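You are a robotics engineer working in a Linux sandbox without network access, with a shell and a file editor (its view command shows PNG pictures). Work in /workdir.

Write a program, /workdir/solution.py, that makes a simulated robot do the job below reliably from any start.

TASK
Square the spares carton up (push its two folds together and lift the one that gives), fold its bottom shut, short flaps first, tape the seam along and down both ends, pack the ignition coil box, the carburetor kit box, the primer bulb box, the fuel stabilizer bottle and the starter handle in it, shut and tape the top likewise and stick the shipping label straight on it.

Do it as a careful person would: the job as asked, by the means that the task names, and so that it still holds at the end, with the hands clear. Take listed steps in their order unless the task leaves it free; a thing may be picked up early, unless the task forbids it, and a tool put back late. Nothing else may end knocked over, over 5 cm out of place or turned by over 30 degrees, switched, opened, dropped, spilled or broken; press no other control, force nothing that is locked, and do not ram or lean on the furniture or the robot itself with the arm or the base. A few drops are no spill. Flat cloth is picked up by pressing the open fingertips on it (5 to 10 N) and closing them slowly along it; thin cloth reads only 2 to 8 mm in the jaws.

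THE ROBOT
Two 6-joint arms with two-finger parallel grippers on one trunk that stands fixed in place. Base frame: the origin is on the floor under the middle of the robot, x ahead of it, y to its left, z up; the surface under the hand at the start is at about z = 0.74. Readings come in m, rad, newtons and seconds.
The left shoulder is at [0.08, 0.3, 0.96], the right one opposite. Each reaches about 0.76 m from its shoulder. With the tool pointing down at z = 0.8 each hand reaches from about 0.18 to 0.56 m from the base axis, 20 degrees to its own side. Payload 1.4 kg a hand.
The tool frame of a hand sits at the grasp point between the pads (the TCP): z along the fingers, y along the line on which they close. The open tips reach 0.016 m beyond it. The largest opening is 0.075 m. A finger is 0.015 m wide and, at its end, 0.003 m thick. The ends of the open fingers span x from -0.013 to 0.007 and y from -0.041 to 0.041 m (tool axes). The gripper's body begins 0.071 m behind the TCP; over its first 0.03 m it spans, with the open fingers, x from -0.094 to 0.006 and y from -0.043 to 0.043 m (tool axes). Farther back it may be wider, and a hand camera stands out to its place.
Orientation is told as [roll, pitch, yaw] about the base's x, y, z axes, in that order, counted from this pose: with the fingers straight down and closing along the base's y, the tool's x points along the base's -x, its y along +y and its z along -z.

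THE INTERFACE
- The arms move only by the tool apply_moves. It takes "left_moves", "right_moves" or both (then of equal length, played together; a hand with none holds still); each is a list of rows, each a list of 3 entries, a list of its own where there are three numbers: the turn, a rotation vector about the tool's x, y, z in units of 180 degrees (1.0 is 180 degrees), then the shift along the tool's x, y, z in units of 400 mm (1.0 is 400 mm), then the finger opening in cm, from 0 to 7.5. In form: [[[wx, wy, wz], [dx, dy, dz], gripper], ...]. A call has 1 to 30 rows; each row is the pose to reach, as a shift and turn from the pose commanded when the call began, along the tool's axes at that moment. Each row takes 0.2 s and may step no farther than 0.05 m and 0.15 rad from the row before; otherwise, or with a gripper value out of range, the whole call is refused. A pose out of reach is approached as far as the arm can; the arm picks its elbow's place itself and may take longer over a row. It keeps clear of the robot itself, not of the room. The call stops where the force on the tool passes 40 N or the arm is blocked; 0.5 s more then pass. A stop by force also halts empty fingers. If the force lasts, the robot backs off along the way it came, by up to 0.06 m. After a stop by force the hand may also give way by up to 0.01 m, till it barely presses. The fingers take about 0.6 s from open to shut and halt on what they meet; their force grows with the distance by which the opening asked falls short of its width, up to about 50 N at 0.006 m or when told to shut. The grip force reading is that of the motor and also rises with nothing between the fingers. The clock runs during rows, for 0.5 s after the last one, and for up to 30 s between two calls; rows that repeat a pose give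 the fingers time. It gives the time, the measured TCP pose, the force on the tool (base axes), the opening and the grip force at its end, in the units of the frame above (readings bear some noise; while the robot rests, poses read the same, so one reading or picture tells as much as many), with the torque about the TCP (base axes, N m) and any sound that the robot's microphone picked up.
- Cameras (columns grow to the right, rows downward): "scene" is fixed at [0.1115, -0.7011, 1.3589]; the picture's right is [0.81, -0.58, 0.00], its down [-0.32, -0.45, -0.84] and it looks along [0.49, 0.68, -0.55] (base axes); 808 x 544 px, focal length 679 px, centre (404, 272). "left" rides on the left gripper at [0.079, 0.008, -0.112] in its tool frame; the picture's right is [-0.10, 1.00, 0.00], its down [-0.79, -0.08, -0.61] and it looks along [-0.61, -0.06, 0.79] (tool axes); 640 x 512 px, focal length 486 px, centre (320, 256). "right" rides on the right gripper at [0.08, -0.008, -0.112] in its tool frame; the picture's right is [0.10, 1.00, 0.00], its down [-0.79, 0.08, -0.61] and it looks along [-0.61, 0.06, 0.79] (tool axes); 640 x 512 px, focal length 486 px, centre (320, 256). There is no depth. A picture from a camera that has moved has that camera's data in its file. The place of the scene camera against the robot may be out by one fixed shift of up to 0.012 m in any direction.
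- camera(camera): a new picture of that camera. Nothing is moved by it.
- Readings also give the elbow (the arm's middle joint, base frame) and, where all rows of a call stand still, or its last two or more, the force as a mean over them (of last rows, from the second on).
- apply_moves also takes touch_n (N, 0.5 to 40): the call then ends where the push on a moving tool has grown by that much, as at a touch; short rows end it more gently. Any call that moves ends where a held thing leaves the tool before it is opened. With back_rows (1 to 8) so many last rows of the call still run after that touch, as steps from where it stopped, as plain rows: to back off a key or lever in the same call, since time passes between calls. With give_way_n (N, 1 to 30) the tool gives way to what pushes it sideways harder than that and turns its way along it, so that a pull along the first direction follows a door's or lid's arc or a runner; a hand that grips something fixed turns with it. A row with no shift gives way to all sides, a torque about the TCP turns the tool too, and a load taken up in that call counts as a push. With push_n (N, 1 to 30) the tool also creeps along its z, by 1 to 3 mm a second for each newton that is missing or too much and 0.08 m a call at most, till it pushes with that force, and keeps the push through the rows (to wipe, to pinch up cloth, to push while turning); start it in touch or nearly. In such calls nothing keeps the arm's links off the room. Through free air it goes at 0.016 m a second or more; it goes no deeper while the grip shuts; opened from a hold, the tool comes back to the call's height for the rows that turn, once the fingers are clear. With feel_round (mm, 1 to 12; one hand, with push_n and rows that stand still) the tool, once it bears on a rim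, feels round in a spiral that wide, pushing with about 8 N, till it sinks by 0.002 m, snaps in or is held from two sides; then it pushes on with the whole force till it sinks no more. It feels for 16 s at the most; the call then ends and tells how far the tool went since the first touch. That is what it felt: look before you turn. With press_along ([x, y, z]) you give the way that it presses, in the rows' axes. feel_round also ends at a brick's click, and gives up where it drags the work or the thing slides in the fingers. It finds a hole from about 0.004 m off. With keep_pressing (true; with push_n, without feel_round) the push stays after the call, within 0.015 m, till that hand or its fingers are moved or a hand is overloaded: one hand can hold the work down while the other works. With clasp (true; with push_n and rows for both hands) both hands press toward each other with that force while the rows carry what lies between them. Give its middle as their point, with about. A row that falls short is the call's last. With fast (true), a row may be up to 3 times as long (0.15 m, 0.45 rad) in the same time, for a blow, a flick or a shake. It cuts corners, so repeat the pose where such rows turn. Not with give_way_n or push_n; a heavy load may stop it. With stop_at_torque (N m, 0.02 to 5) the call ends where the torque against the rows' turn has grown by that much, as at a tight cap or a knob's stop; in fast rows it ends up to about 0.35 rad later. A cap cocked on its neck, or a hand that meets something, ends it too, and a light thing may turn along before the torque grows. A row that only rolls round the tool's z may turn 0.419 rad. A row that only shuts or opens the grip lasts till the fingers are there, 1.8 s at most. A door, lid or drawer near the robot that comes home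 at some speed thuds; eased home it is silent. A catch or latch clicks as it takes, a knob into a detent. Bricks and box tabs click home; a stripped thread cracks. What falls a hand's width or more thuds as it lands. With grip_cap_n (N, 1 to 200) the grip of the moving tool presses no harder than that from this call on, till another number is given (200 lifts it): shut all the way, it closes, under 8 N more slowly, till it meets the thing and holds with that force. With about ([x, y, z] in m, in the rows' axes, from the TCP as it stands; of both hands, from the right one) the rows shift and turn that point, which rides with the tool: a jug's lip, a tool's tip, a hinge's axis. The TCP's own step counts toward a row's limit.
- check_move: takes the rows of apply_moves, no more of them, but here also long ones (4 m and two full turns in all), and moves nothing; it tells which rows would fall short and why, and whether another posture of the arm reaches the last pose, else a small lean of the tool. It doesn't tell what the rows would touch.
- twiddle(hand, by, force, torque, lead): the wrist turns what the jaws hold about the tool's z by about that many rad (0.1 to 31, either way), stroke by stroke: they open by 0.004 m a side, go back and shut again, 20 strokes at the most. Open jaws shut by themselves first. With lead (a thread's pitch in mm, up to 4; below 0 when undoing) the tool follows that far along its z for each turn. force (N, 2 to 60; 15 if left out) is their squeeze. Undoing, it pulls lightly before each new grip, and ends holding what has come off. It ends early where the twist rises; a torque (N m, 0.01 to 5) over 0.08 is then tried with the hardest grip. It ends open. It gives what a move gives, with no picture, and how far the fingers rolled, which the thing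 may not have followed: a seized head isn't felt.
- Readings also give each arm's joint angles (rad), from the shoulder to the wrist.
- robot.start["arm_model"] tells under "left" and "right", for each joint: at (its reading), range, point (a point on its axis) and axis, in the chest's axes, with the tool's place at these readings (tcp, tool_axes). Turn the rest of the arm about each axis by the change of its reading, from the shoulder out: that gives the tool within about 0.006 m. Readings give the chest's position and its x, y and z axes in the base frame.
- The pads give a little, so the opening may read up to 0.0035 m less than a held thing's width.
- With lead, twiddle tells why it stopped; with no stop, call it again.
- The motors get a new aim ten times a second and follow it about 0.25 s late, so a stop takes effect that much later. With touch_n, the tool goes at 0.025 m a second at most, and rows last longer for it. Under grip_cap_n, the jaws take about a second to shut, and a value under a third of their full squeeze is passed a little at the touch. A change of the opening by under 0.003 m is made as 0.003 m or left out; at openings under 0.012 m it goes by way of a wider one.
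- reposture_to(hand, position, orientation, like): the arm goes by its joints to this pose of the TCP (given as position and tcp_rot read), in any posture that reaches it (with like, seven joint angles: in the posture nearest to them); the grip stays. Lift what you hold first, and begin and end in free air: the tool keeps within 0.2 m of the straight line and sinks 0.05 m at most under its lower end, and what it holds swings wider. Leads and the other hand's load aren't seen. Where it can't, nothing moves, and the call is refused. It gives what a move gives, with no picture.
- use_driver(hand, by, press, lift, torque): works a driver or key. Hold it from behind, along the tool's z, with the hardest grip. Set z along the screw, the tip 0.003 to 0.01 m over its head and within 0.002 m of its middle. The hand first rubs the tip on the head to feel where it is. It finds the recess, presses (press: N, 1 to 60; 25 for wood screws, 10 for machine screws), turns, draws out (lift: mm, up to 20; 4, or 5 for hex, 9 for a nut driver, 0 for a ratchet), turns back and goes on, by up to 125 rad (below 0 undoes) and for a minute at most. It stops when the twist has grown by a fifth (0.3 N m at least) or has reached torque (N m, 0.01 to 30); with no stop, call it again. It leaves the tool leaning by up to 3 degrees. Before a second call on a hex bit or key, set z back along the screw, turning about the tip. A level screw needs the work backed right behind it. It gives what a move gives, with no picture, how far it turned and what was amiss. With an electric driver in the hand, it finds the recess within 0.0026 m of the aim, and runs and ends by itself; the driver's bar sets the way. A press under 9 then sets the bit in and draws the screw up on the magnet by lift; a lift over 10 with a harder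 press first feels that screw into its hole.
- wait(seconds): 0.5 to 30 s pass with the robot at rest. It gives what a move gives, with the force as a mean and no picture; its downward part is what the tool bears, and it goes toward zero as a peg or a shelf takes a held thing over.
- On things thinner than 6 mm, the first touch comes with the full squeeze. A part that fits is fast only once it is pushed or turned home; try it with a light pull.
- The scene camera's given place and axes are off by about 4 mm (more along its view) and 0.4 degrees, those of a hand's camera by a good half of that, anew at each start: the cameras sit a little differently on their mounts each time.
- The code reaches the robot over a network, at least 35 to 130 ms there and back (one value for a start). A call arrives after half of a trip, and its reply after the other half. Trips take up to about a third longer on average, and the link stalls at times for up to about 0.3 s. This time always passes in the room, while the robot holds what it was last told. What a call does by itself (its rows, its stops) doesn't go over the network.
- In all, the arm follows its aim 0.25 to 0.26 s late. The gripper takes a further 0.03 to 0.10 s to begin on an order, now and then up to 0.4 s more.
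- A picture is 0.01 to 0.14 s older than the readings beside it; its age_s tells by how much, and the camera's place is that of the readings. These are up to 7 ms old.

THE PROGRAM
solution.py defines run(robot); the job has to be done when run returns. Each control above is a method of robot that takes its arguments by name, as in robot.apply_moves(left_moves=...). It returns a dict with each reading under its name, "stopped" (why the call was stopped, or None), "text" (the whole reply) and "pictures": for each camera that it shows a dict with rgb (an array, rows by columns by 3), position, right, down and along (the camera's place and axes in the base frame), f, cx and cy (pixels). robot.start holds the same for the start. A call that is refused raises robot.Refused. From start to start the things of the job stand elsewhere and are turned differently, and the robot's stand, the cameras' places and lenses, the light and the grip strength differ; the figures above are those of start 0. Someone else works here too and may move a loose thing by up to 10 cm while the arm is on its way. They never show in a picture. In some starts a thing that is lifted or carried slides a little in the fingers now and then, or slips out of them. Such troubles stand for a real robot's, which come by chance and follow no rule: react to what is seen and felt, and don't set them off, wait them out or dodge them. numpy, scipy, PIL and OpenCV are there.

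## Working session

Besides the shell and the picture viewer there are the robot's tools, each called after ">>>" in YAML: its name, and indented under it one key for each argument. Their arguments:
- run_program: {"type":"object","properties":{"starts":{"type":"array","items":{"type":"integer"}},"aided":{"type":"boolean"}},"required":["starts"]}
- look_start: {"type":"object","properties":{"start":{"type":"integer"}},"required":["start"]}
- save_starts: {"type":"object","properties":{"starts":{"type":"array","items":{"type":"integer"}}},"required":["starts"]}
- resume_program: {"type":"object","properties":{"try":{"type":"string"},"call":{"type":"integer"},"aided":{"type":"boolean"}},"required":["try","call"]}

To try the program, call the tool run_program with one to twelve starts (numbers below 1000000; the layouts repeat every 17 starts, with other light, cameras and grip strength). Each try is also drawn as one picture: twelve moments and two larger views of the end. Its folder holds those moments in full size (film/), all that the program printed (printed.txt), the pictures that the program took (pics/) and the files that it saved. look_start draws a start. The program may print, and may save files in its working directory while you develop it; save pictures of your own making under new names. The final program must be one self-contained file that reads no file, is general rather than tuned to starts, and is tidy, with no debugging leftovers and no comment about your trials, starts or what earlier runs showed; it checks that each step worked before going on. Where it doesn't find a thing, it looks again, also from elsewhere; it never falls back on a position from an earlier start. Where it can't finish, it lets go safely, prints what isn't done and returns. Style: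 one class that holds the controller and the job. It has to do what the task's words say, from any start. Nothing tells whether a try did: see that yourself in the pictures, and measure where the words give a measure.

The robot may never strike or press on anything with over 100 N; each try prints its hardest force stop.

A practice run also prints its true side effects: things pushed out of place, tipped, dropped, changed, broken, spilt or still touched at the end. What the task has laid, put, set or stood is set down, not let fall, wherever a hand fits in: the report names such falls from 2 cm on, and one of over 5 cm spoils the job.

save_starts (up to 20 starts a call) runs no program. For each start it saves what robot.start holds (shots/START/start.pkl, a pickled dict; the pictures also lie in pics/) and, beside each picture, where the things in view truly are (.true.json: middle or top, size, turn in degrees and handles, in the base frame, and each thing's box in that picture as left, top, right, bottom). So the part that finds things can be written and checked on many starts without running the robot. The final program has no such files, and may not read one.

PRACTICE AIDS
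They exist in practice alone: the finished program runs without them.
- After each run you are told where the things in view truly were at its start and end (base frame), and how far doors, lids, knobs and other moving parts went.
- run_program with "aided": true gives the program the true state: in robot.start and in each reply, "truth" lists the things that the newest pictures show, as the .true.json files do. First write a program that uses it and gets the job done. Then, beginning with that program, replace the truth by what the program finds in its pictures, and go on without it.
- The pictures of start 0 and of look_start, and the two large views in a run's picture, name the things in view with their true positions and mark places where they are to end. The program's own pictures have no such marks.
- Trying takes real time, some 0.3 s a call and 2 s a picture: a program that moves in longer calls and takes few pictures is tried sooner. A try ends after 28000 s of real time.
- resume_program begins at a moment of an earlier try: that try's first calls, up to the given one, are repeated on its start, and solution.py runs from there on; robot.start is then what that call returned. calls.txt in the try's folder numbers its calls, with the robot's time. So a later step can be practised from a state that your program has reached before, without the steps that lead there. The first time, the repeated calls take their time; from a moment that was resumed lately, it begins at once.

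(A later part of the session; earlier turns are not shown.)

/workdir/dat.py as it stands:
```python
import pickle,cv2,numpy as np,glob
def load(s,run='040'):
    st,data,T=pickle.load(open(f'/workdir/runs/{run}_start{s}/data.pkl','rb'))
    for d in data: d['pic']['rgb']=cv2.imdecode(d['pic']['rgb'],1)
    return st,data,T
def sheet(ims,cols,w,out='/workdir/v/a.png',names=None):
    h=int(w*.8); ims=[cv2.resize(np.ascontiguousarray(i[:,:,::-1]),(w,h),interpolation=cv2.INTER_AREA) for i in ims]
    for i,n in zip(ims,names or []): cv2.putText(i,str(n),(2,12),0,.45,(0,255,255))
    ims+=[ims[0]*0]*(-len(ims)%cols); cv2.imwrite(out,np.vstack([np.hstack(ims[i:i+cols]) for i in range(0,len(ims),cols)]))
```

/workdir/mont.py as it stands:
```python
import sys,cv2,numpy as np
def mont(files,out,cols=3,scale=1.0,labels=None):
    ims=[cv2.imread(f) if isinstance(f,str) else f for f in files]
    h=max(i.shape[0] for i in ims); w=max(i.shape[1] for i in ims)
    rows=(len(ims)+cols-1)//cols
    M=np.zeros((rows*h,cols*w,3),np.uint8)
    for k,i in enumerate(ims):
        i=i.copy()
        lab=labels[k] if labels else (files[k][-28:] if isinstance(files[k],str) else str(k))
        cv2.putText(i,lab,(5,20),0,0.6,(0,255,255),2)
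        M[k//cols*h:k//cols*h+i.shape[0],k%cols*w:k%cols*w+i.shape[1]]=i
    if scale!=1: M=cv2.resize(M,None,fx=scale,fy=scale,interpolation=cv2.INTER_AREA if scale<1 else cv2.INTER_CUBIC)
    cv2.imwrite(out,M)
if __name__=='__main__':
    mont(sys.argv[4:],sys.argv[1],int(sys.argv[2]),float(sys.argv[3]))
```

```bash
cd /workdir && wc -l src/*.py && cat b2.sh lg.sh m.sh
```

```text
  210 src/a_geo.py
  124 src/b_things.py
  202 src/c_see.py
  310 src/d_move.py
   73 src/e_square.py
  201 src/f_job.py
  138 src/g_tape.py
  142 src/h_pack.py
  123 src/z_dev.py
 1523 total
#!/bin/bash
cat src/[a-y]_*.py src/z_dev.py "$@" > solution.py; python3 -m py_compile solution.py
#!/bin/bash
# ./lg.sh [exclude-regex] : compact log of the last run
d=$(ls -d runs/* | sort | tail -1); grep -v "  #.*pt${1:+\\|$1}" $d/log.txt | sed 's/array//g;s/np.float64//g;s/  */ /g' | cut -c1-${2:-140}
#!/bin/bash
d=$(ls -d runs/* | sort | tail -1); python3 -c "import cv2,numpy;cv2.imwrite('v/a.png',numpy.zeros((8,8,3),'u1'))"; python3 mont.py v/a.png $1 $2 $d/${3:-s}*${4}.jpg 2>/dev/null; echo $d
```

```bash
cd /workdir && cat src/a_geo.py src/b_things.py
```

```text
"""Squares a flat carton up, shuts and tapes its bottom, packs it, shuts and tapes its top and labels it."""
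import re
from itertools import product
from types import SimpleNamespace

import cv2
import numpy as np
from scipy.optimize import least_squares
from scipy.spatial.transform import Rotation

HANDS = ("left", "right")
SIDE = {"left": 1, "right": -1}
OTHER = {"left": "right", "right": "left"}
X, Y, UP = np.eye(3)
ZERO = np.zeros(3)
DOWN = np.diag([-1.0, 1.0, -1.0])
TABLE = 0.74

# The arms: which of the seven readings are real joints, how stiff they are (N m / rad), the lag that
# their friction leaves (rad) and how far they give beyond what their motors read (rad / N m).
JOINTS = [0, 1, 3, 4, 5, 6]
STIFFNESS = np.array([80.0, 80.0, 80.0, 10.0, 10.0, 10.0])
FRICTION = np.array([0.007, 0.007, 0.010, 0.009, 0.007, 0.009])
FLEX = np.radians([0.09, 0.09, 0.12, 0.3, 0.3, 0.3])
TIP = np.array([-0.003, 0.0, 0.016])
COLUMN, ARM_BALLS = np.array([0.06, 0.3, 0.0]), 11


# ---------------------------------------------------------------- geometry

def vec(*values):
    return np.array(values, float)


def norm(v):
    return np.linalg.norm(v, axis=-1)


def unit(v):
    return v / (norm(v)[..., None] + 1e-12)


def sin(degrees):
    return np.sin(np.radians(degrees))


def cos(degrees):
    return np.cos(np.radians(degrees))


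def wrap(degrees, period=360):
    return (degrees + period / 2) % period - period / 2


def heading(v):
    return np.degrees(np.arctan2(v[1], v[0]))


def level(degrees):
    """The level unit vector with this heading."""
    return vec(cos(degrees), sin(degrees), 0)


def turn(rotvec):
    return Rotation.from_rotvec(rotvec).as_matrix()


def about(axis, degrees):
    return turn(np.multiply.outer(np.radians(degrees), axis))


def rotvec_of(R):
    return Rotation.from_matrix(R).as_rotvec()


def frame(z, x):
    """The axes with z as given and x as near to the given as can be."""
    z = unit(z)
    x = unit(x - z * (x @ z))
    return np.stack([x, np.cross(z, x), z], 1)


def box_distance(points, boxes):
    """Signed distances of points (..., 3) from boxes (centre, axes, half sizes): (..., boxes)."""
    centre, axes, half = (np.array(part) for part in zip(*boxes))
    local = points @ axes.transpose(1, 0, 2).reshape(3, -1) - np.einsum("bi,bij->bj", centre, axes).ravel()
    out = np.abs(local.reshape(*points.shape[:-1], -1, 3)) - half
    beyond = np.maximum(out, 0)
    return np.sqrt(np.einsum("...i,...i", beyond, beyond)) + np.minimum(out.max(-1), 0)


def moved(boxes, origin, axes):
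    return [(origin + axes @ c, axes @ R, half) for c, R, half in boxes]


# ---------------------------------------------------------------- arms

def make_arm(model, chest, chest_axes):
    """An arm's geometry in the base frame, with its errors: joint offsets (6), base shift (3), camera mount (6)."""
    axis = unit(np.array(model["axis"])[JOINTS] @ chest_axes)
    return SimpleNamespace(
        at=np.array(model["at"])[JOINTS], range=np.array(model["range"])[JOINTS],
        point=np.array(model["point"])[JOINTS] @ chest_axes + chest, axis=axis,
        skew=np.array([np.cross(np.eye(3), a) for a in axis]),
        tcp=np.array(model["tcp"]) @ chest_axes + chest,
        tool=Rotation.from_matrix((np.array(model["tool_axes"]) @ chest_axes).T).as_matrix(), error=np.zeros(15))


def forward(arm, q):
    """For joint angles (n, 6): the tool's places and axes, and a point on each joint's axis and its direction."""
    d = np.atleast_2d(q) - arm.at
    R, t = np.broadcast_to(np.eye(3), (len(d), 3, 3)), np.zeros((len(d), 3))
    points, axes = [], []
    for i, K in enumerate(arm.skew):
        points.append(R @ arm.point[i] + t)
        axes.append(R @ arm.axis[i])
        R = R @ (np.eye(3) + np.sin(d[:, i, None, None]) * K + (1 - np.cos(d[:, i, None, None])) * (K @ K))
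        t = points[-1] - R @ arm.point[i]
    return R @ arm.tcp + t, R @ arm.tool, np.stack(points, 1), np.stack(axes, 1)


def inverse(arm, p, R):
    """Joint angles for tool poses (n, 3), (n, 3, 3) in closed form, and how far inside their ranges they lie."""
    p, R = np.atleast_2d(p), R.reshape(-1, 3, 3)
    across, z0 = arm.axis[1], arm.tool[:, 2]
    out0 = np.cross(across, UP)

    def planar(v):
        return v @ out0 + 1j * v[2]

    wrist0 = arm.point[5] + arm.axis[5] * ((arm.point[4] - arm.point[5]) @ arm.axis[5])
    upper, fore = planar(arm.point[2] - arm.point[1]), planar(arm.point[3] - arm.point[2])
    wrist = p + R @ (arm.tool.T @ (wrist0 - arm.tcp)) - arm.point[0]
    swing = np.arctan2(wrist[:, 1], wrist[:, 0])
    out = np.stack([np.cos(swing), np.sin(swing), 0 * swing], 1)
    z = R[:, :, 2]
    pitch = -np.angle(((z * out).sum(1) + 1j * z[:, 2]) / planar(z0))
    span = ((wrist * out).sum(1) + 1j * wrist[:, 2] - planar(wrist0 - arm.point[3]) * np.exp(-1j * pitch)
            - planar(arm.point[1] - arm.point[0]))
    stretch = (abs(span) ** 2 - abs(upper) ** 2 - abs(fore) ** 2) / (2 * abs(upper) * abs(fore))
    elbow = np.arccos(np.clip(stretch, -1, 1)) + np.angle(fore / upper)
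    shoulder = -np.angle(span / (upper + fore * np.exp(-1j * elbow)))
    yaw = np.arcsin(np.clip((z * np.cross(UP, out)).sum(1), -1, 1)) - np.arcsin(z0 @ across)
    link = planar(arm.axis[4]) * np.exp(-1j * pitch)
    link = out * link.real[:, None] + UP * link.imag[:, None]
    roll = np.angle((arm.axis[4] @ (arm.tool[:, 0] + 1j * arm.tool[:, 1])) / (link * (R[:, :, 0] + 1j * R[:, :, 1])).sum(1))
    q = arm.at + np.stack([
        np.sign(arm.axis[0, 2]) * (swing - np.arctan2(out0[1], out0[0])), shoulder, elbow, pitch - shoulder - elbow,
        yaw * np.sign(np.cross(arm.axis[4], z0) @ across), roll * np.sign(arm.axis[5] @ z0)], 1)
    middle = arm.range.mean(1)
    q = (q - middle + np.pi) % (2 * np.pi) - np.pi + middle
    margin = np.minimum(q - arm.range[:, 0], arm.range[:, 1] - q).min(1)
    return q, np.minimum(margin, 3 * (0.99 - stretch))


def joint_torques(points, axes, at, force):
    """The torques about the joints of a force (n, 3) that acts at (n, 3)."""
    return (np.cross(axes, at[:, None] - points) * np.reshape(force, (-1, 1, 3))).sum(2)


def own_weight(arm, q):
    """The torques of the arm's own weight about its joints."""
    p, R, P, A = forward(arm, q)
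    lumps = np.stack([(P[:, 1] + P[:, 2]) / 2, P[:, 2], (P[:, 2] + P[:, 3]) / 2, P[:, 3], P[:, 4], P[:, 5],
                      p + R @ vec(-0.04, 0, -0.08)], 1)
    mass = (vec(2, 2, 3, 3, 4, 5, 6) > np.arange(6)[:, None]) * vec(1, 0.4, 0.6, 0.4, 0.4, 0.4, 0.7)
    lever = mass @ lumps - mass.sum(1)[:, None] * P
    return -9.81 * (A[..., 0] * lever[..., 1] - A[..., 1] * lever[..., 0])


def hand_balls(side, opening):
    """Balls (x, y, z, radius) in the tool's axes that fill the hand; the first four are the fingertips."""
    gap = opening / 200
    balls = [(x, s * (gap + 0.0015), 0.0135, 0.0025) for s in (-1, 1) for x in (-0.006, 0.0)]
    for z, back, radius in ((0.003, -0.011, 0.003), (-0.008, -0.016, 0.004), (-0.02, -0.03, 0.006),
                            (-0.034, -0.05, 0.008), (-0.048, -0.068, 0.01), (-0.062, -0.086, 0.011)):
        for x in np.linspace(back + radius, 0.006 - radius, int((0.006 - back) / (2.6 * radius)) + 1):
            balls += [(x, s * (gap + radius), z, radius) for s in (-1, 1)]
    balls += [(x, y, -0.086, 0.017) for x in (-0.079, -0.044, -0.009) for y in (-0.029, 0, 0.029)]
    balls += [(-0.044, 0, -0.115, 0.034), (-0.044, 0, -0.15, 0.034)]
    balls += [(0.01, side * 0.004, -0.125, 0.012), (0.035, side * 0.006, -0.125, 0.009),
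              (0.058, side * 0.007, -0.124, 0.009), (0.087, side * 0.008, -0.123, 0.021)]
    return np.array(balls)


def arm_balls(arm, q, carried):
    """Centres (n, m, 3) and radii (m) of the balls that fill the hand with what it carries, and the arm."""
    p, R, P, A = forward(arm, q)
    upper, fore = P[:, 2] - P[:, 1], P[:, 3] - P[:, 2]
    crank = 0.06 * unit(np.cross(fore, A[:, 1]))
    wrist = p + R @ vec(-0.044, 0, -0.167)
    links = [P[:, 1] + f * upper for f in (0.3, 0.55, 0.8, 1.0)]
    links += [P[:, 2] + f * fore + (1 - f) * crank for f in (0.2, 0.4, 0.6, 0.8, 1.0)]
    links += [(P[:, 3] + wrist) / 2, wrist + 0.055 * unit(P[:, 4] - wrist)]
    centres = np.concatenate([p[:, None] + carried[:, :3] @ R.transpose(0, 2, 1), np.stack(links, 1)], 1)
    return centres + arm.error[6:9], np.r_[carried[:, 3], 0.04, 0.04, 0.04, 0.048, 0.048, np.full(6, 0.038)]


def tool_turns(step=10, rolls=24):
    """Tool orientations spread evenly over all that point down or about level."""
    count = int(41253 / step ** 2)
    height = 1 - 2 * (np.arange(count) + 0.5) / count
    aims = [frame(level(137.508 * i) * np.sqrt(1 - h * h) + h * UP, X + 0.01 * Y) for i, h in enumerate(height) if h < 0.1]
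    return (np.array(aims)[:, None] @ turn(np.outer(np.arange(rolls) * 2 * np.pi / rolls, UP))).reshape(-1, 3, 3)


def touching(point, normal, R):
    """The TCP's place at which the shut fingertips, turned as R (..., 3, 3), touch a face at this point."""
    reach = 0.004 * np.abs(normal @ R[..., 0].T) + 0.003 * np.abs(normal @ R[..., 1].T)
    return point - R @ TIP + np.multiply.outer(reach, normal)


# ---------------------------------------------------------------- the things of the job

LENGTH, WIDTH, HEIGHT, CARD, FLAP = 0.21, 0.15, 0.096, 0.0035, 0.075
BOTTOM, TOP = 0, 1
LONG, SHORT = (0, 2), (1, 3)
CREASE = (0.3, 0.23)
FURNITURE = [(vec(0.5, 0, TABLE - 0.05), np.eye(3), vec(0.6, 0.9, 0.05)),
             (vec(0.05, 0, 0.8), np.eye(3), vec(0.125, 0.445, 0.065)),
             (vec(0.02, 0, 1.3), np.eye(3), vec(0.05, 0.05, 0.5))]

# The tape gun as it lies on its side: x from the handle to the roller, z up from the table.
ROLLER, ROLLER_RADIUS = vec(0.1425, -0.048, 0.031), 0.012
ROLL, HANDLE = vec(0.039, 0.008, 0.031), vec(-0.0875, -0.0185, 0.0285)
GUN_BOXES = [(HANDLE, np.eye(3), vec(0.066, 0.011, 0.017)), (ROLL, np.eye(3), vec(0.05, 0.05, 0.027)),
             (vec(0.115, -0.027, 0.028), about(UP, -40), vec(0.047, 0.017, 0.028))]
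GUN_GRIP, GUN_GRIP_TURN = vec(-0.04, -0.0185, 0.023), np.diag([1.0, -1.0, -1.0])
GUN_WEIGHT, GUN_MIDDLE = 4.5, vec(0.022, -0.006, 0.028)

# The spares in the order of packing: the size (the jaws close along y), the place on the carton's floor (along,
# across, up), and the stretch of x and the width at which to grip. What is tall goes to the middle, so that the
# short flaps can be creased down into the carton.
SPARES = {name: SimpleNamespace(size=vec(*size), slot=vec(*slot), stretch=stretch, width=width)
          for name, size, slot, stretch, width in (
    ("carburetor kit box", (0.075, 0.048, 0.024), (-0.045, -0.032, 0), (-0.024, 0.024), 0.048),
    ("fuel stabilizer bottle", (0.088, 0.044, 0.026), (0.046, -0.032, 0), (-0.026, 0.006), 0.044),
    ("ignition coil box", (0.085, 0.052, 0.036), (0, 0.031, 0), (-0.02, 0.02), 0.052),
    ("primer bulb box", (0.05, 0.04, 0.032), (0, -0.037, 0.026), (-0.008, 0.008), 0.04),
    ("starter handle", (0.044, 0.078, 0.02), (0, 0.027, 0.036), (-0.01, -0.01), 0.026))}
SPARE_SQUEEZE = 15

# The label's feeder has its front toward -y, and the label juts out over it.
LABEL, LABEL_END, PINCH = vec(0.076, 0.114, 0), vec(0, -0.083, 0.075), 0.014
SHAPES = {name: [(spare.size[2] / 2 * UP, np.eye(3), spare.size / 2)] for name, spare in SPARES.items()}
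SHAPES["starter handle"] = [(vec(0.012, 0, 0.01), np.eye(3), vec(0.01, 0.039, 0.01)),
                            (vec(-0.01, 0, 0.01), np.eye(3), vec(0.012, 0.0105, 0.008))]
SHAPES["tape gun"] = GUN_BOXES
SHAPES["label feeder"] = [(0.0375 * UP, np.eye(3), vec(0.06, 0.059, 0.0375))]
SHAPES["leaflet"] = [(vec(0, -0.035, 0.133), about(X, -25), vec(0.21, 0.004, 0.146)),
                     (vec(0, 0.03, 0.09), np.eye(3), vec(0.15, 0.065, 0.09))]


def make_thing(origin, axes):
    return SimpleNamespace(origin=origin, axes=axes)


def make_carton(origin, axes, skew=90.0, flaps=None):
    """A carton: x along it, z to its top, the front wall at +y. Flaps: bottom and top of front, right, back, left."""
    return SimpleNamespace(origin=origin, axes=axes, skew=skew, flaps=np.zeros((2, 4)) if flaps is None else flaps)


def altered(thing, **changes):
    return SimpleNamespace(**{**vars(thing), **changes})


def bent(carton, end, flaps, angle):
    angles = carton.flaps.copy()
    angles[end, list(flaps)] = angle
    return altered(carton, flaps=angles)


def walls(carton):
    """For each wall: its middle, the direction along it, the direction into the carton and half its length."""
    rise = WIDTH * vec(cos(carton.skew), -sin(carton.skew), 0)
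    a, b = vec(-LENGTH / 2, WIDTH / 2, 0), vec(LENGTH / 2, WIDTH / 2, 0)
    corners = carton.origin + np.array([a, b, b + rise, a + rise, a]) @ carton.axes.T
    along = unit(np.diff(corners, axis=0))
    inward = np.cross(along, carton.axes[:, 2])
    return (corners[:-1] + corners[1:]) / 2 - inward * CARD / 2, along, inward, vec(LENGTH, WIDTH, LENGTH, WIDTH) / 2


def flap_frame(carton, end, wall, angle):
    """A flap's hinge, the direction from there to its edge, and its outer face's normal."""
    middle, _, inward, _ = walls(carton)
    out = (2 * end - 1) * carton.axes[:, 2]
    hinge = middle[wall] + out * (HEIGHT / 2 - CARD * (wall % 2))
    return hinge, out * cos(angle) + inward[wall] * sin(angle), out * sin(angle) - inward[wall] * cos(angle)


def panels(carton):
    """The four walls, the four bottom flaps and the four top flaps as boxes."""
    middle, along, inward, half = walls(carton)
    z, rim = carton.axes[:, 2], HEIGHT / 2 - CARD * (np.arange(4) % 2)
    boxes = [(middle[i], np.stack([along[i], z, inward[i]], 1), vec(half[i], rim[i], CARD / 2)) for i in range(4)]
    for end, i in product((BOTTOM, TOP), range(4)):
        out, c, s = (2 * end - 1) * z, cos(carton.flaps[end, i]), sin(carton.flaps[end, i])
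        edge = out * c + inward[i] * s
        boxes.append((middle[i] + out * rim[i] + edge * FLAP / 2, np.stack([along[i], edge, out * s - inward[i] * c], 1),
                      vec(half[i] - 0.003, FLAP / 2, CARD / 2)))
    return boxes


def lowest(boxes):
    return min(c[2] - np.abs(R[2]) @ half for c, R, half in boxes)


def standing(carton, **changes):
    """The carton, changed, at the height at which it rests on the table."""
    carton = altered(carton, **changes)
    return altered(carton, origin=carton.origin + (TABLE - lowest(panels(carton))) * UP)


def gun_balls():
    """Balls that fill the gun, in the axes of the tool that holds it."""
    balls = [(*(HANDLE + x * X), 0.018) for x in (-0.05, -0.02, 0.01, 0.04)]
    balls += [(*(ROLL + 0.036 * level(a) + z * UP), 0.018) for a in range(0, 360, 45) for z in (-0.012, 0.012)]
    balls += [(*(ROLLER + vec(x, y, z)), 0.012) for x, y in ((0, 0), (-0.022, 0.016), (-0.045, 0.025))
              for z in (-0.018, 0, 0.014)]
    balls = np.array(balls)
    return np.c_[(balls[:, :3] - GUN_GRIP) @ GUN_GRIP_TURN, balls[:, 3]]


def gun_pose(roller, travel, lean):
    """The tool pose that puts the roller here, rolling along travel, with the gun's nose leading by lean degrees."""
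    axes = frame(np.cross(UP, travel), travel * sin(lean) - UP * cos(lean))
    return roller + axes @ (GUN_GRIP - ROLLER), axes @ GUN_GRIP_TURN


def spare_balls(name, place, axes):
    """Balls that fill a spare, in the axes of a tool that has this place and these axes in the spare's."""
    size = SPARES[name].size
    corners = np.array(list(product((-1, 0, 1), (-1, 0, 1), (0,)))) * (size - size[2]) / 2 + size[2] / 2 * UP
    return np.c_[(corners - place) @ axes, np.full(len(corners), size[2] / 2 + 0.002)]
```

```bash
cd /workdir && cat src/c_see.py p3.py
```

```text
# ---------------------------------------------------------------- pictures

# A tint is log(red / green) + i log(blue / green). Colours: the hue, seen from the table's tint, and the
# strengths between which a pixel comes to count.
TABLE_TINT, GREY_TINT = -0.06 - 0.08j, 0.08 + 0.09j
COLOURS = {"blue": (130, 0.1, 0.4), "green": (-150, 0.12, 0.4), "red": (0, 0.25, 0.6), "orange": (-47, 0.5, 0.75),
           "card": (-41, 0.03, 0.36)}
CAMERA_SPREAD = {h: np.r_[np.full(6, 0.02), np.full(3, 0.01), np.full(3, 0.002), np.full(3, 0.004)] for h in HANDS}
CAMERA_SPREAD["scene"] = np.r_[np.full(3, 0.007), np.full(3, 0.006)]


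def ramp(value, low, high):
    return np.clip((value - low) / (high - low), 0, 1)


def project(picture, points):
    """The pixels (..., 2) of points (..., 3), and their depths."""
    local = (points - picture.eye) @ picture.axes
    return picture.centre + picture.focal * local[..., :2] / np.maximum(local[..., 2:], 0.01), local[..., 2]


def on_plane(picture, pixels, height):
    """Where the rays through pixels (n, 2) come down to this height."""
    rays = np.c_[(pixels - picture.centre) / picture.focal, np.ones(len(pixels))] @ picture.axes.T
    return picture.eye + rays * ((height - picture.eye[2]) / np.minimum(rays[:, 2], -0.01))[:, None]


def blocked(eye, points, boxes, reach=np.inf):
    """Whether the rays from the eye through the points meet a box within reach (1 is as far as the point)."""
    centre, axes, half = (np.array(part) for part in zip(*boxes))
    start = np.einsum("...bi,bij->...bj", eye[..., None, :] - centre, axes)
    rays = np.einsum("ni,bij->nbj", points - eye, axes) + 1e-12
    a, b = (-half - start) / rays, (half - start) / rays
    near, far = np.minimum(a, b).max(2), np.maximum(a, b).min(2)
    return ((near < far) & (far > 0) & (near < reach)).any(1)


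def develop(picture, rgb, balls):
    """Gives a picture its tint and light, both as against the table's, and leaves out what the balls cover."""
    logs = np.log(cv2.GaussianBlur(rgb.astype(np.float32), (0, 0), 0.9) + 8)
    tint, light = logs[..., 0] - logs[..., 1] + 1j * (logs[..., 2] - logs[..., 1]), logs.mean(2)
    cover = np.zeros(light.shape, np.uint8)
    around = 0.6 * np.array(list(product((-1, 0, 1), repeat=3)))
    for centre, radius in balls:
        pixels, depth = project(picture, centre + unit(around) * radius)
        if depth.min() > 0.01:
            cv2.fillConvexPoly(cover, cv2.convexHull(np.clip(pixels, -3000, 3000).astype(np.int32)), 1)
    pixels = np.argwhere(cover[::8, ::8] == 0) * 8
    places = on_plane(picture, pixels[:, ::-1], TABLE)
    some, table = tint[tuple(pixels[(places[:, 0] > 0.22) & (norm(places[:, :2]) < 0.8)].T)], TABLE_TINT
    for _ in range(6):
        weights = np.exp(-np.abs(some - table) ** 2 / 0.0025)
        table = ((weights * some).sum() + 20 * TABLE_TINT) / (weights.sum() + 20)
    tint = (tint - table).astype(np.complex64)
    bare = (np.exp(-np.abs(tint) ** 2 / 0.002) * (1 - cover) * (light > 4.2))[::8, ::8] + 1e-6
    usual = (bare * light[::8, ::8]).sum() / bare.sum()
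    local = (cv2.GaussianBlur(bare * light[::8, ::8], (0, 0), 3) + 0.01 * usual) / (cv2.GaussianBlur(bare, (0, 0), 3) + 0.01)
    picture.tint, picture.cover, picture.maps = tint, cover > 0, {}
    picture.light = light - cv2.resize(local.astype(np.float32), light.shape[::-1])


def likeness(picture, colours):
    """How much each pixel looks like one of these colours, from 0 to 1; nan where it is covered."""
    if colours not in picture.maps:
        tint, light, maps = picture.tint, picture.light, []
        pale = ramp(np.abs(tint - 0.8 * GREY_TINT), 0.28, 0.18)
        grey = ramp((tint * np.conj(GREY_TINT)).real / abs(GREY_TINT) ** 2, 0.2, 0.8)
        for colour in colours.split():
            if colour in COLOURS:
                hue, low, high = COLOURS[colour]
                maps.append(ramp(np.abs(tint), low, high) * ramp(np.abs(wrap(np.angle(tint, deg=True) - hue)), 36, 20))
            else:
                maps.append(pale * {"grey": grey, "white": ramp(light, 0.06, 0.26), "dark": grey * ramp(light, -0.2, -0.55)}[colour])
        picture.maps[colours] = np.where(picture.cover, np.nan, np.max(maps, 0)).astype(np.float32)
    return picture.maps[colours]


def sample(image, pixels):
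    """An image's values at pixels (n, m, 2); nan outside it."""
    pixels = np.clip(pixels, -9, 9999).astype(np.float32) - 0.5
    return cv2.remap(image, pixels, None, cv2.INTER_LINEAR, borderValue=np.nan)


def box_points(boxes, which, places):
    centre, axes, half = (np.array(part)[which] for part in zip(*boxes))
    return centre + np.einsum("nij,nj->ni", axes, places * half)


def outline(picture, boxes):
    """Points on the outline of boxes: the box, the place in it (-1 to 1 each way), the pixel and the outward normal."""
    which, places, ways = [], [], []
    for i, (centre, axes, half) in enumerate(boxes):
        eye, step = (picture.eye - centre) @ axes, 9 * norm(picture.eye - centre) / picture.focal
        for a, b, c in product(range(3), (-1, 1), (-1, 1)):
            count = int(2 * half[a] / step + 0.5)
            if count and (b * eye[a - 1] > half[a - 1]) != (c * eye[a - 2] > half[a - 2]):
                edge = np.zeros((count, 3))
                edge[:, a], edge[:, a - 1], edge[:, a - 2] = (2 * np.arange(count) + 1) / count - 1, b, c
                which, places, ways = which + [i] * count, places + list(edge), ways + [axes[:, a]] * count
    which, places, ways = np.array(which, int), np.reshape(places, (-1, 3)), np.reshape(ways, (-1, 3))
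    points = box_points(boxes, which, places)
    pixels, depth = project(picture, points)
    out = unit(np.cross(ways, points - picture.eye))
    out *= (np.sign((out * (points - box_points(boxes, which, 0))).sum(1)) * depth / picture.focal)[:, None]
    keep = (depth > 0.04) & ~blocked(picture.eye, points + 0.3 * out, boxes) & ~blocked(picture.eye, points + 5 * out, boxes)
    keep &= (np.abs(pixels - picture.centre) < picture.centre - 4).all(1)
    return which[keep], places[keep], pixels[keep], unit(out[keep] @ picture.axes[:, :2])


def find_edges(image, pixels, normals, reach):
    """How far along the normals the image steps down (nan where it doesn't), and which points can be seen at all."""
    steps = np.arange(-reach - 5, reach + 5.1, 0.5)
    profiles = sample(image, pixels[:, None] + normals[:, None] * steps[:, None])
    drop = np.nan_to_num(np.lib.stride_tricks.sliding_window_view(profiles, 21, 1) @ EDGE, nan=-1)
    best = (drop - 0.25 * np.abs(steps[10:-10]) / reach).argmax(1)
    found = drop[np.arange(len(best)), best] > 0.35
    return np.where(found, steps[10:-10][best], np.nan), ~np.isnan(profiles[:, len(steps) // 2 - 10:len(steps) // 2 + 11]).any(1)


EDGE = np.r_[np.linspace(0.04, 0.16, 10), 0, -np.linspace(0.16, 0.04, 10)]


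def fit(build, guess, spread, pictures, reaches, place_cameras=None):
    """Fits a model to the edges in pictures. build(values) gives its parts as (boxes, colours); reaches are in metres.

    Gives the values, the share of the outline in sight that lies on an edge, and that outline's length in points."""
    values = np.array(guess, float)
    for reach in (*reaches, None):
        matches, good, seen = [], 0, 0
        if place_cameras:
            place_cameras(values)
        for (k, (boxes, colours)), picture in product(enumerate(build(values)), pictures):
            which, places, pixels, normals = outline(picture, boxes)
            if len(which):
                scale = picture.focal / norm(boxes[0][0] - picture.eye)
                far = max(3, round((reach or 0.006) * scale))
                offsets, visible = find_edges(likeness(picture, colours), pixels, normals, far)
                ok = ~np.isnan(offsets)
                good, seen = good + (visible & (np.abs(offsets) < max(2, 0.003 * scale))).sum(), seen + visible.sum()
                targets = (pixels * normals).sum(1) + offsets
                matches.append((k, picture, which[ok], places[ok], normals[ok], targets[ok], np.full(ok.sum(), far / 4)))
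        if reach is None or not matches:
            return values, good / max(seen, 1), seen

        def misses(trial):
            if place_cameras:
                place_cameras(trial)
            parts = build(trial)
            return np.concatenate([(project(picture, box_points(parts[k][0], which, places))[0] * normals).sum(1) - targets
                                   for k, picture, which, places, normals, targets, _ in matches])

        miss, scales = misses(values), np.concatenate([match[-1] for match in matches])
        slopes = np.stack([misses(values + 1e-3 * step) - miss for step in np.diag(spread)], 1) * 1e3
        change, prior = np.zeros(len(values)), (values - guess) / spread
        for _ in range(8):
            weighted = slopes.T / (1 + ((miss + slopes @ change) / scales) ** 2) / np.maximum(2 * scales, 3) ** 2
            change = -np.linalg.solve(weighted @ slopes + np.eye(len(values)), weighted @ miss + prior)
        values = values + change * spread


def search(parts, key, pictures, random, near=None):
    """The likeliest poses (x, y, heading) on the table of a thing with these parts, part of which has the key colour."""
    marks = []
    for boxes, colours in parts:
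        inside = box_points(boxes, random.integers(len(boxes), size=40), random.uniform(-0.85, 0.85, (40, 3)))
        size = np.ptp(inside, axis=0)
        width = 0.012 + 0.06 * size.max()
        ring = random.uniform(inside.min(0) - 2 * width * (1 - UP), inside.max(0) + 2 * width * (1 - UP), (1500, 3))
        ring = ring[np.abs(box_distance(ring, boxes).min(1) - width) < width / 2][:40]
        marks += [(inside, colours, 1 / 40), (ring, colours, -1 / len(ring))]
    marks.append((marks[0][0], key, 0.5 / 40))

    def scores(poses):
        total, axes = np.zeros(len(poses)), about(UP, poses[:, 2]).transpose(0, 2, 1)
        for points, colours, weight in marks:
            world = points @ axes + np.c_[poses[:, :2], np.full(len(poses), TABLE)][:, None]
            seen = np.array([sample(likeness(picture, colours), project(picture, world)[0]) for picture in pictures])
            total += weight * ((np.nansum(seen, 0) + 0.05) / ((~np.isnan(seen)).sum(0) + 0.15)).sum(1)
        return total

    seeds = []
    for picture in pictures:
        pixels = np.argwhere(likeness(picture, key)[::3, ::3] > 0.7)[:, ::-1] * 3.0
        seeds.append(on_plane(picture, pixels, TABLE + marks[0][0][:, 2].mean())[:, :2])
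    seeds = np.concatenate(seeds)
    seeds = seeds[(norm(seeds) < 1.05) & (seeds[:, 0] > -0.35) if near is None else norm(seeds - near[:2]) < 0.3]
    if not len(seeds):
        return []
    seeds = np.unique(np.round(seeds / width), axis=0) * width
    turns = random.uniform(0, 360, 2500)
    offsets = np.einsum("nij,nj->ni", about(UP, turns), marks[0][0][random.integers(40, size=2500)])[:, :2]
    poses = np.c_[seeds[random.integers(len(seeds), size=2500)] - offsets * random.uniform(0.3, 1, (2500, 1)), turns]
    for spread, count in ((1, 16), (0.6, 10), (0.3, 6), (0, 4)):
        ranked, poses = poses[np.argsort(-scores(poses))], []
        while len(ranked) and len(poses) < count:
            poses.append(ranked[0])
            ranked = ranked[(norm(ranked[:, :2] - ranked[0, :2]) > 1.5 * width) | (np.abs(wrap(ranked[:, 2] - ranked[0, 2])) > 30)]
        if spread:
            poses = (np.array(poses)[:, None] + np.r_[[ZERO], spread * random.normal(0, (width, width, 15), (50, 3))]).reshape(-1, 3)
    return list(zip(poses, scores(np.array(poses))))
"""offline perception harness"""
import glob,sys,time
from dat import *
exec(''.join(open(f).read() for f in sorted(glob.glob('/workdir/src/[a-c]_*.py'))))
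np.set_printoptions(precision=3,suppress=True,linewidth=200)
def setup(s):
    st,data,T=load(s); arms={h:make_arm(st['arm_model'][h],np.array(st['chest position']),np.array(st['chest axes'])) for h in HANDS}
    pics=[]
    for d in data:
        p=d['pic']; r=d['reading']; pic=SimpleNamespace(source=d['cam'],tag=d['tag'],eye=np.array(p['position']),axes=np.array([p['right'],p['down'],p['along']]).T,focal=p['f'],centre=vec(p['cx'],p['cy']),rgb=p['rgb'])
        balls=[]
        for h in HANDS:
            c,rad=arm_balls(arms[h],np.array(r[h+'_joint angles'])[JOINTS],hand_balls(SIDE[h],100*r[h+'_width']))
            balls+=list(zip(c[0],rad+(.004 if h==d['cam'] else .015)))
        develop(pic,p['rgb'],balls); pics.append(pic)
    return st,data,T,arms,pics
if __name__=='__main__':
    ims=[]
    for s,ii in ((0,(0,1,20,31)),(1,(0,17,20,31)),(5,(10,19,29,30))):
        t=time.time(); st,data,T,arms,pics=setup(s); print(time.time()-t)
        for i in ii:
            p=pics[i]; g=lambda c:np.nan_to_num(likeness(p,c),nan=.25)
            ims+=[p.rgb,(255*np.stack([g('red orange'),g('grey white'),g('blue green dark')],-1)).astype('u1')]
    sheet(ims,6,320)
```

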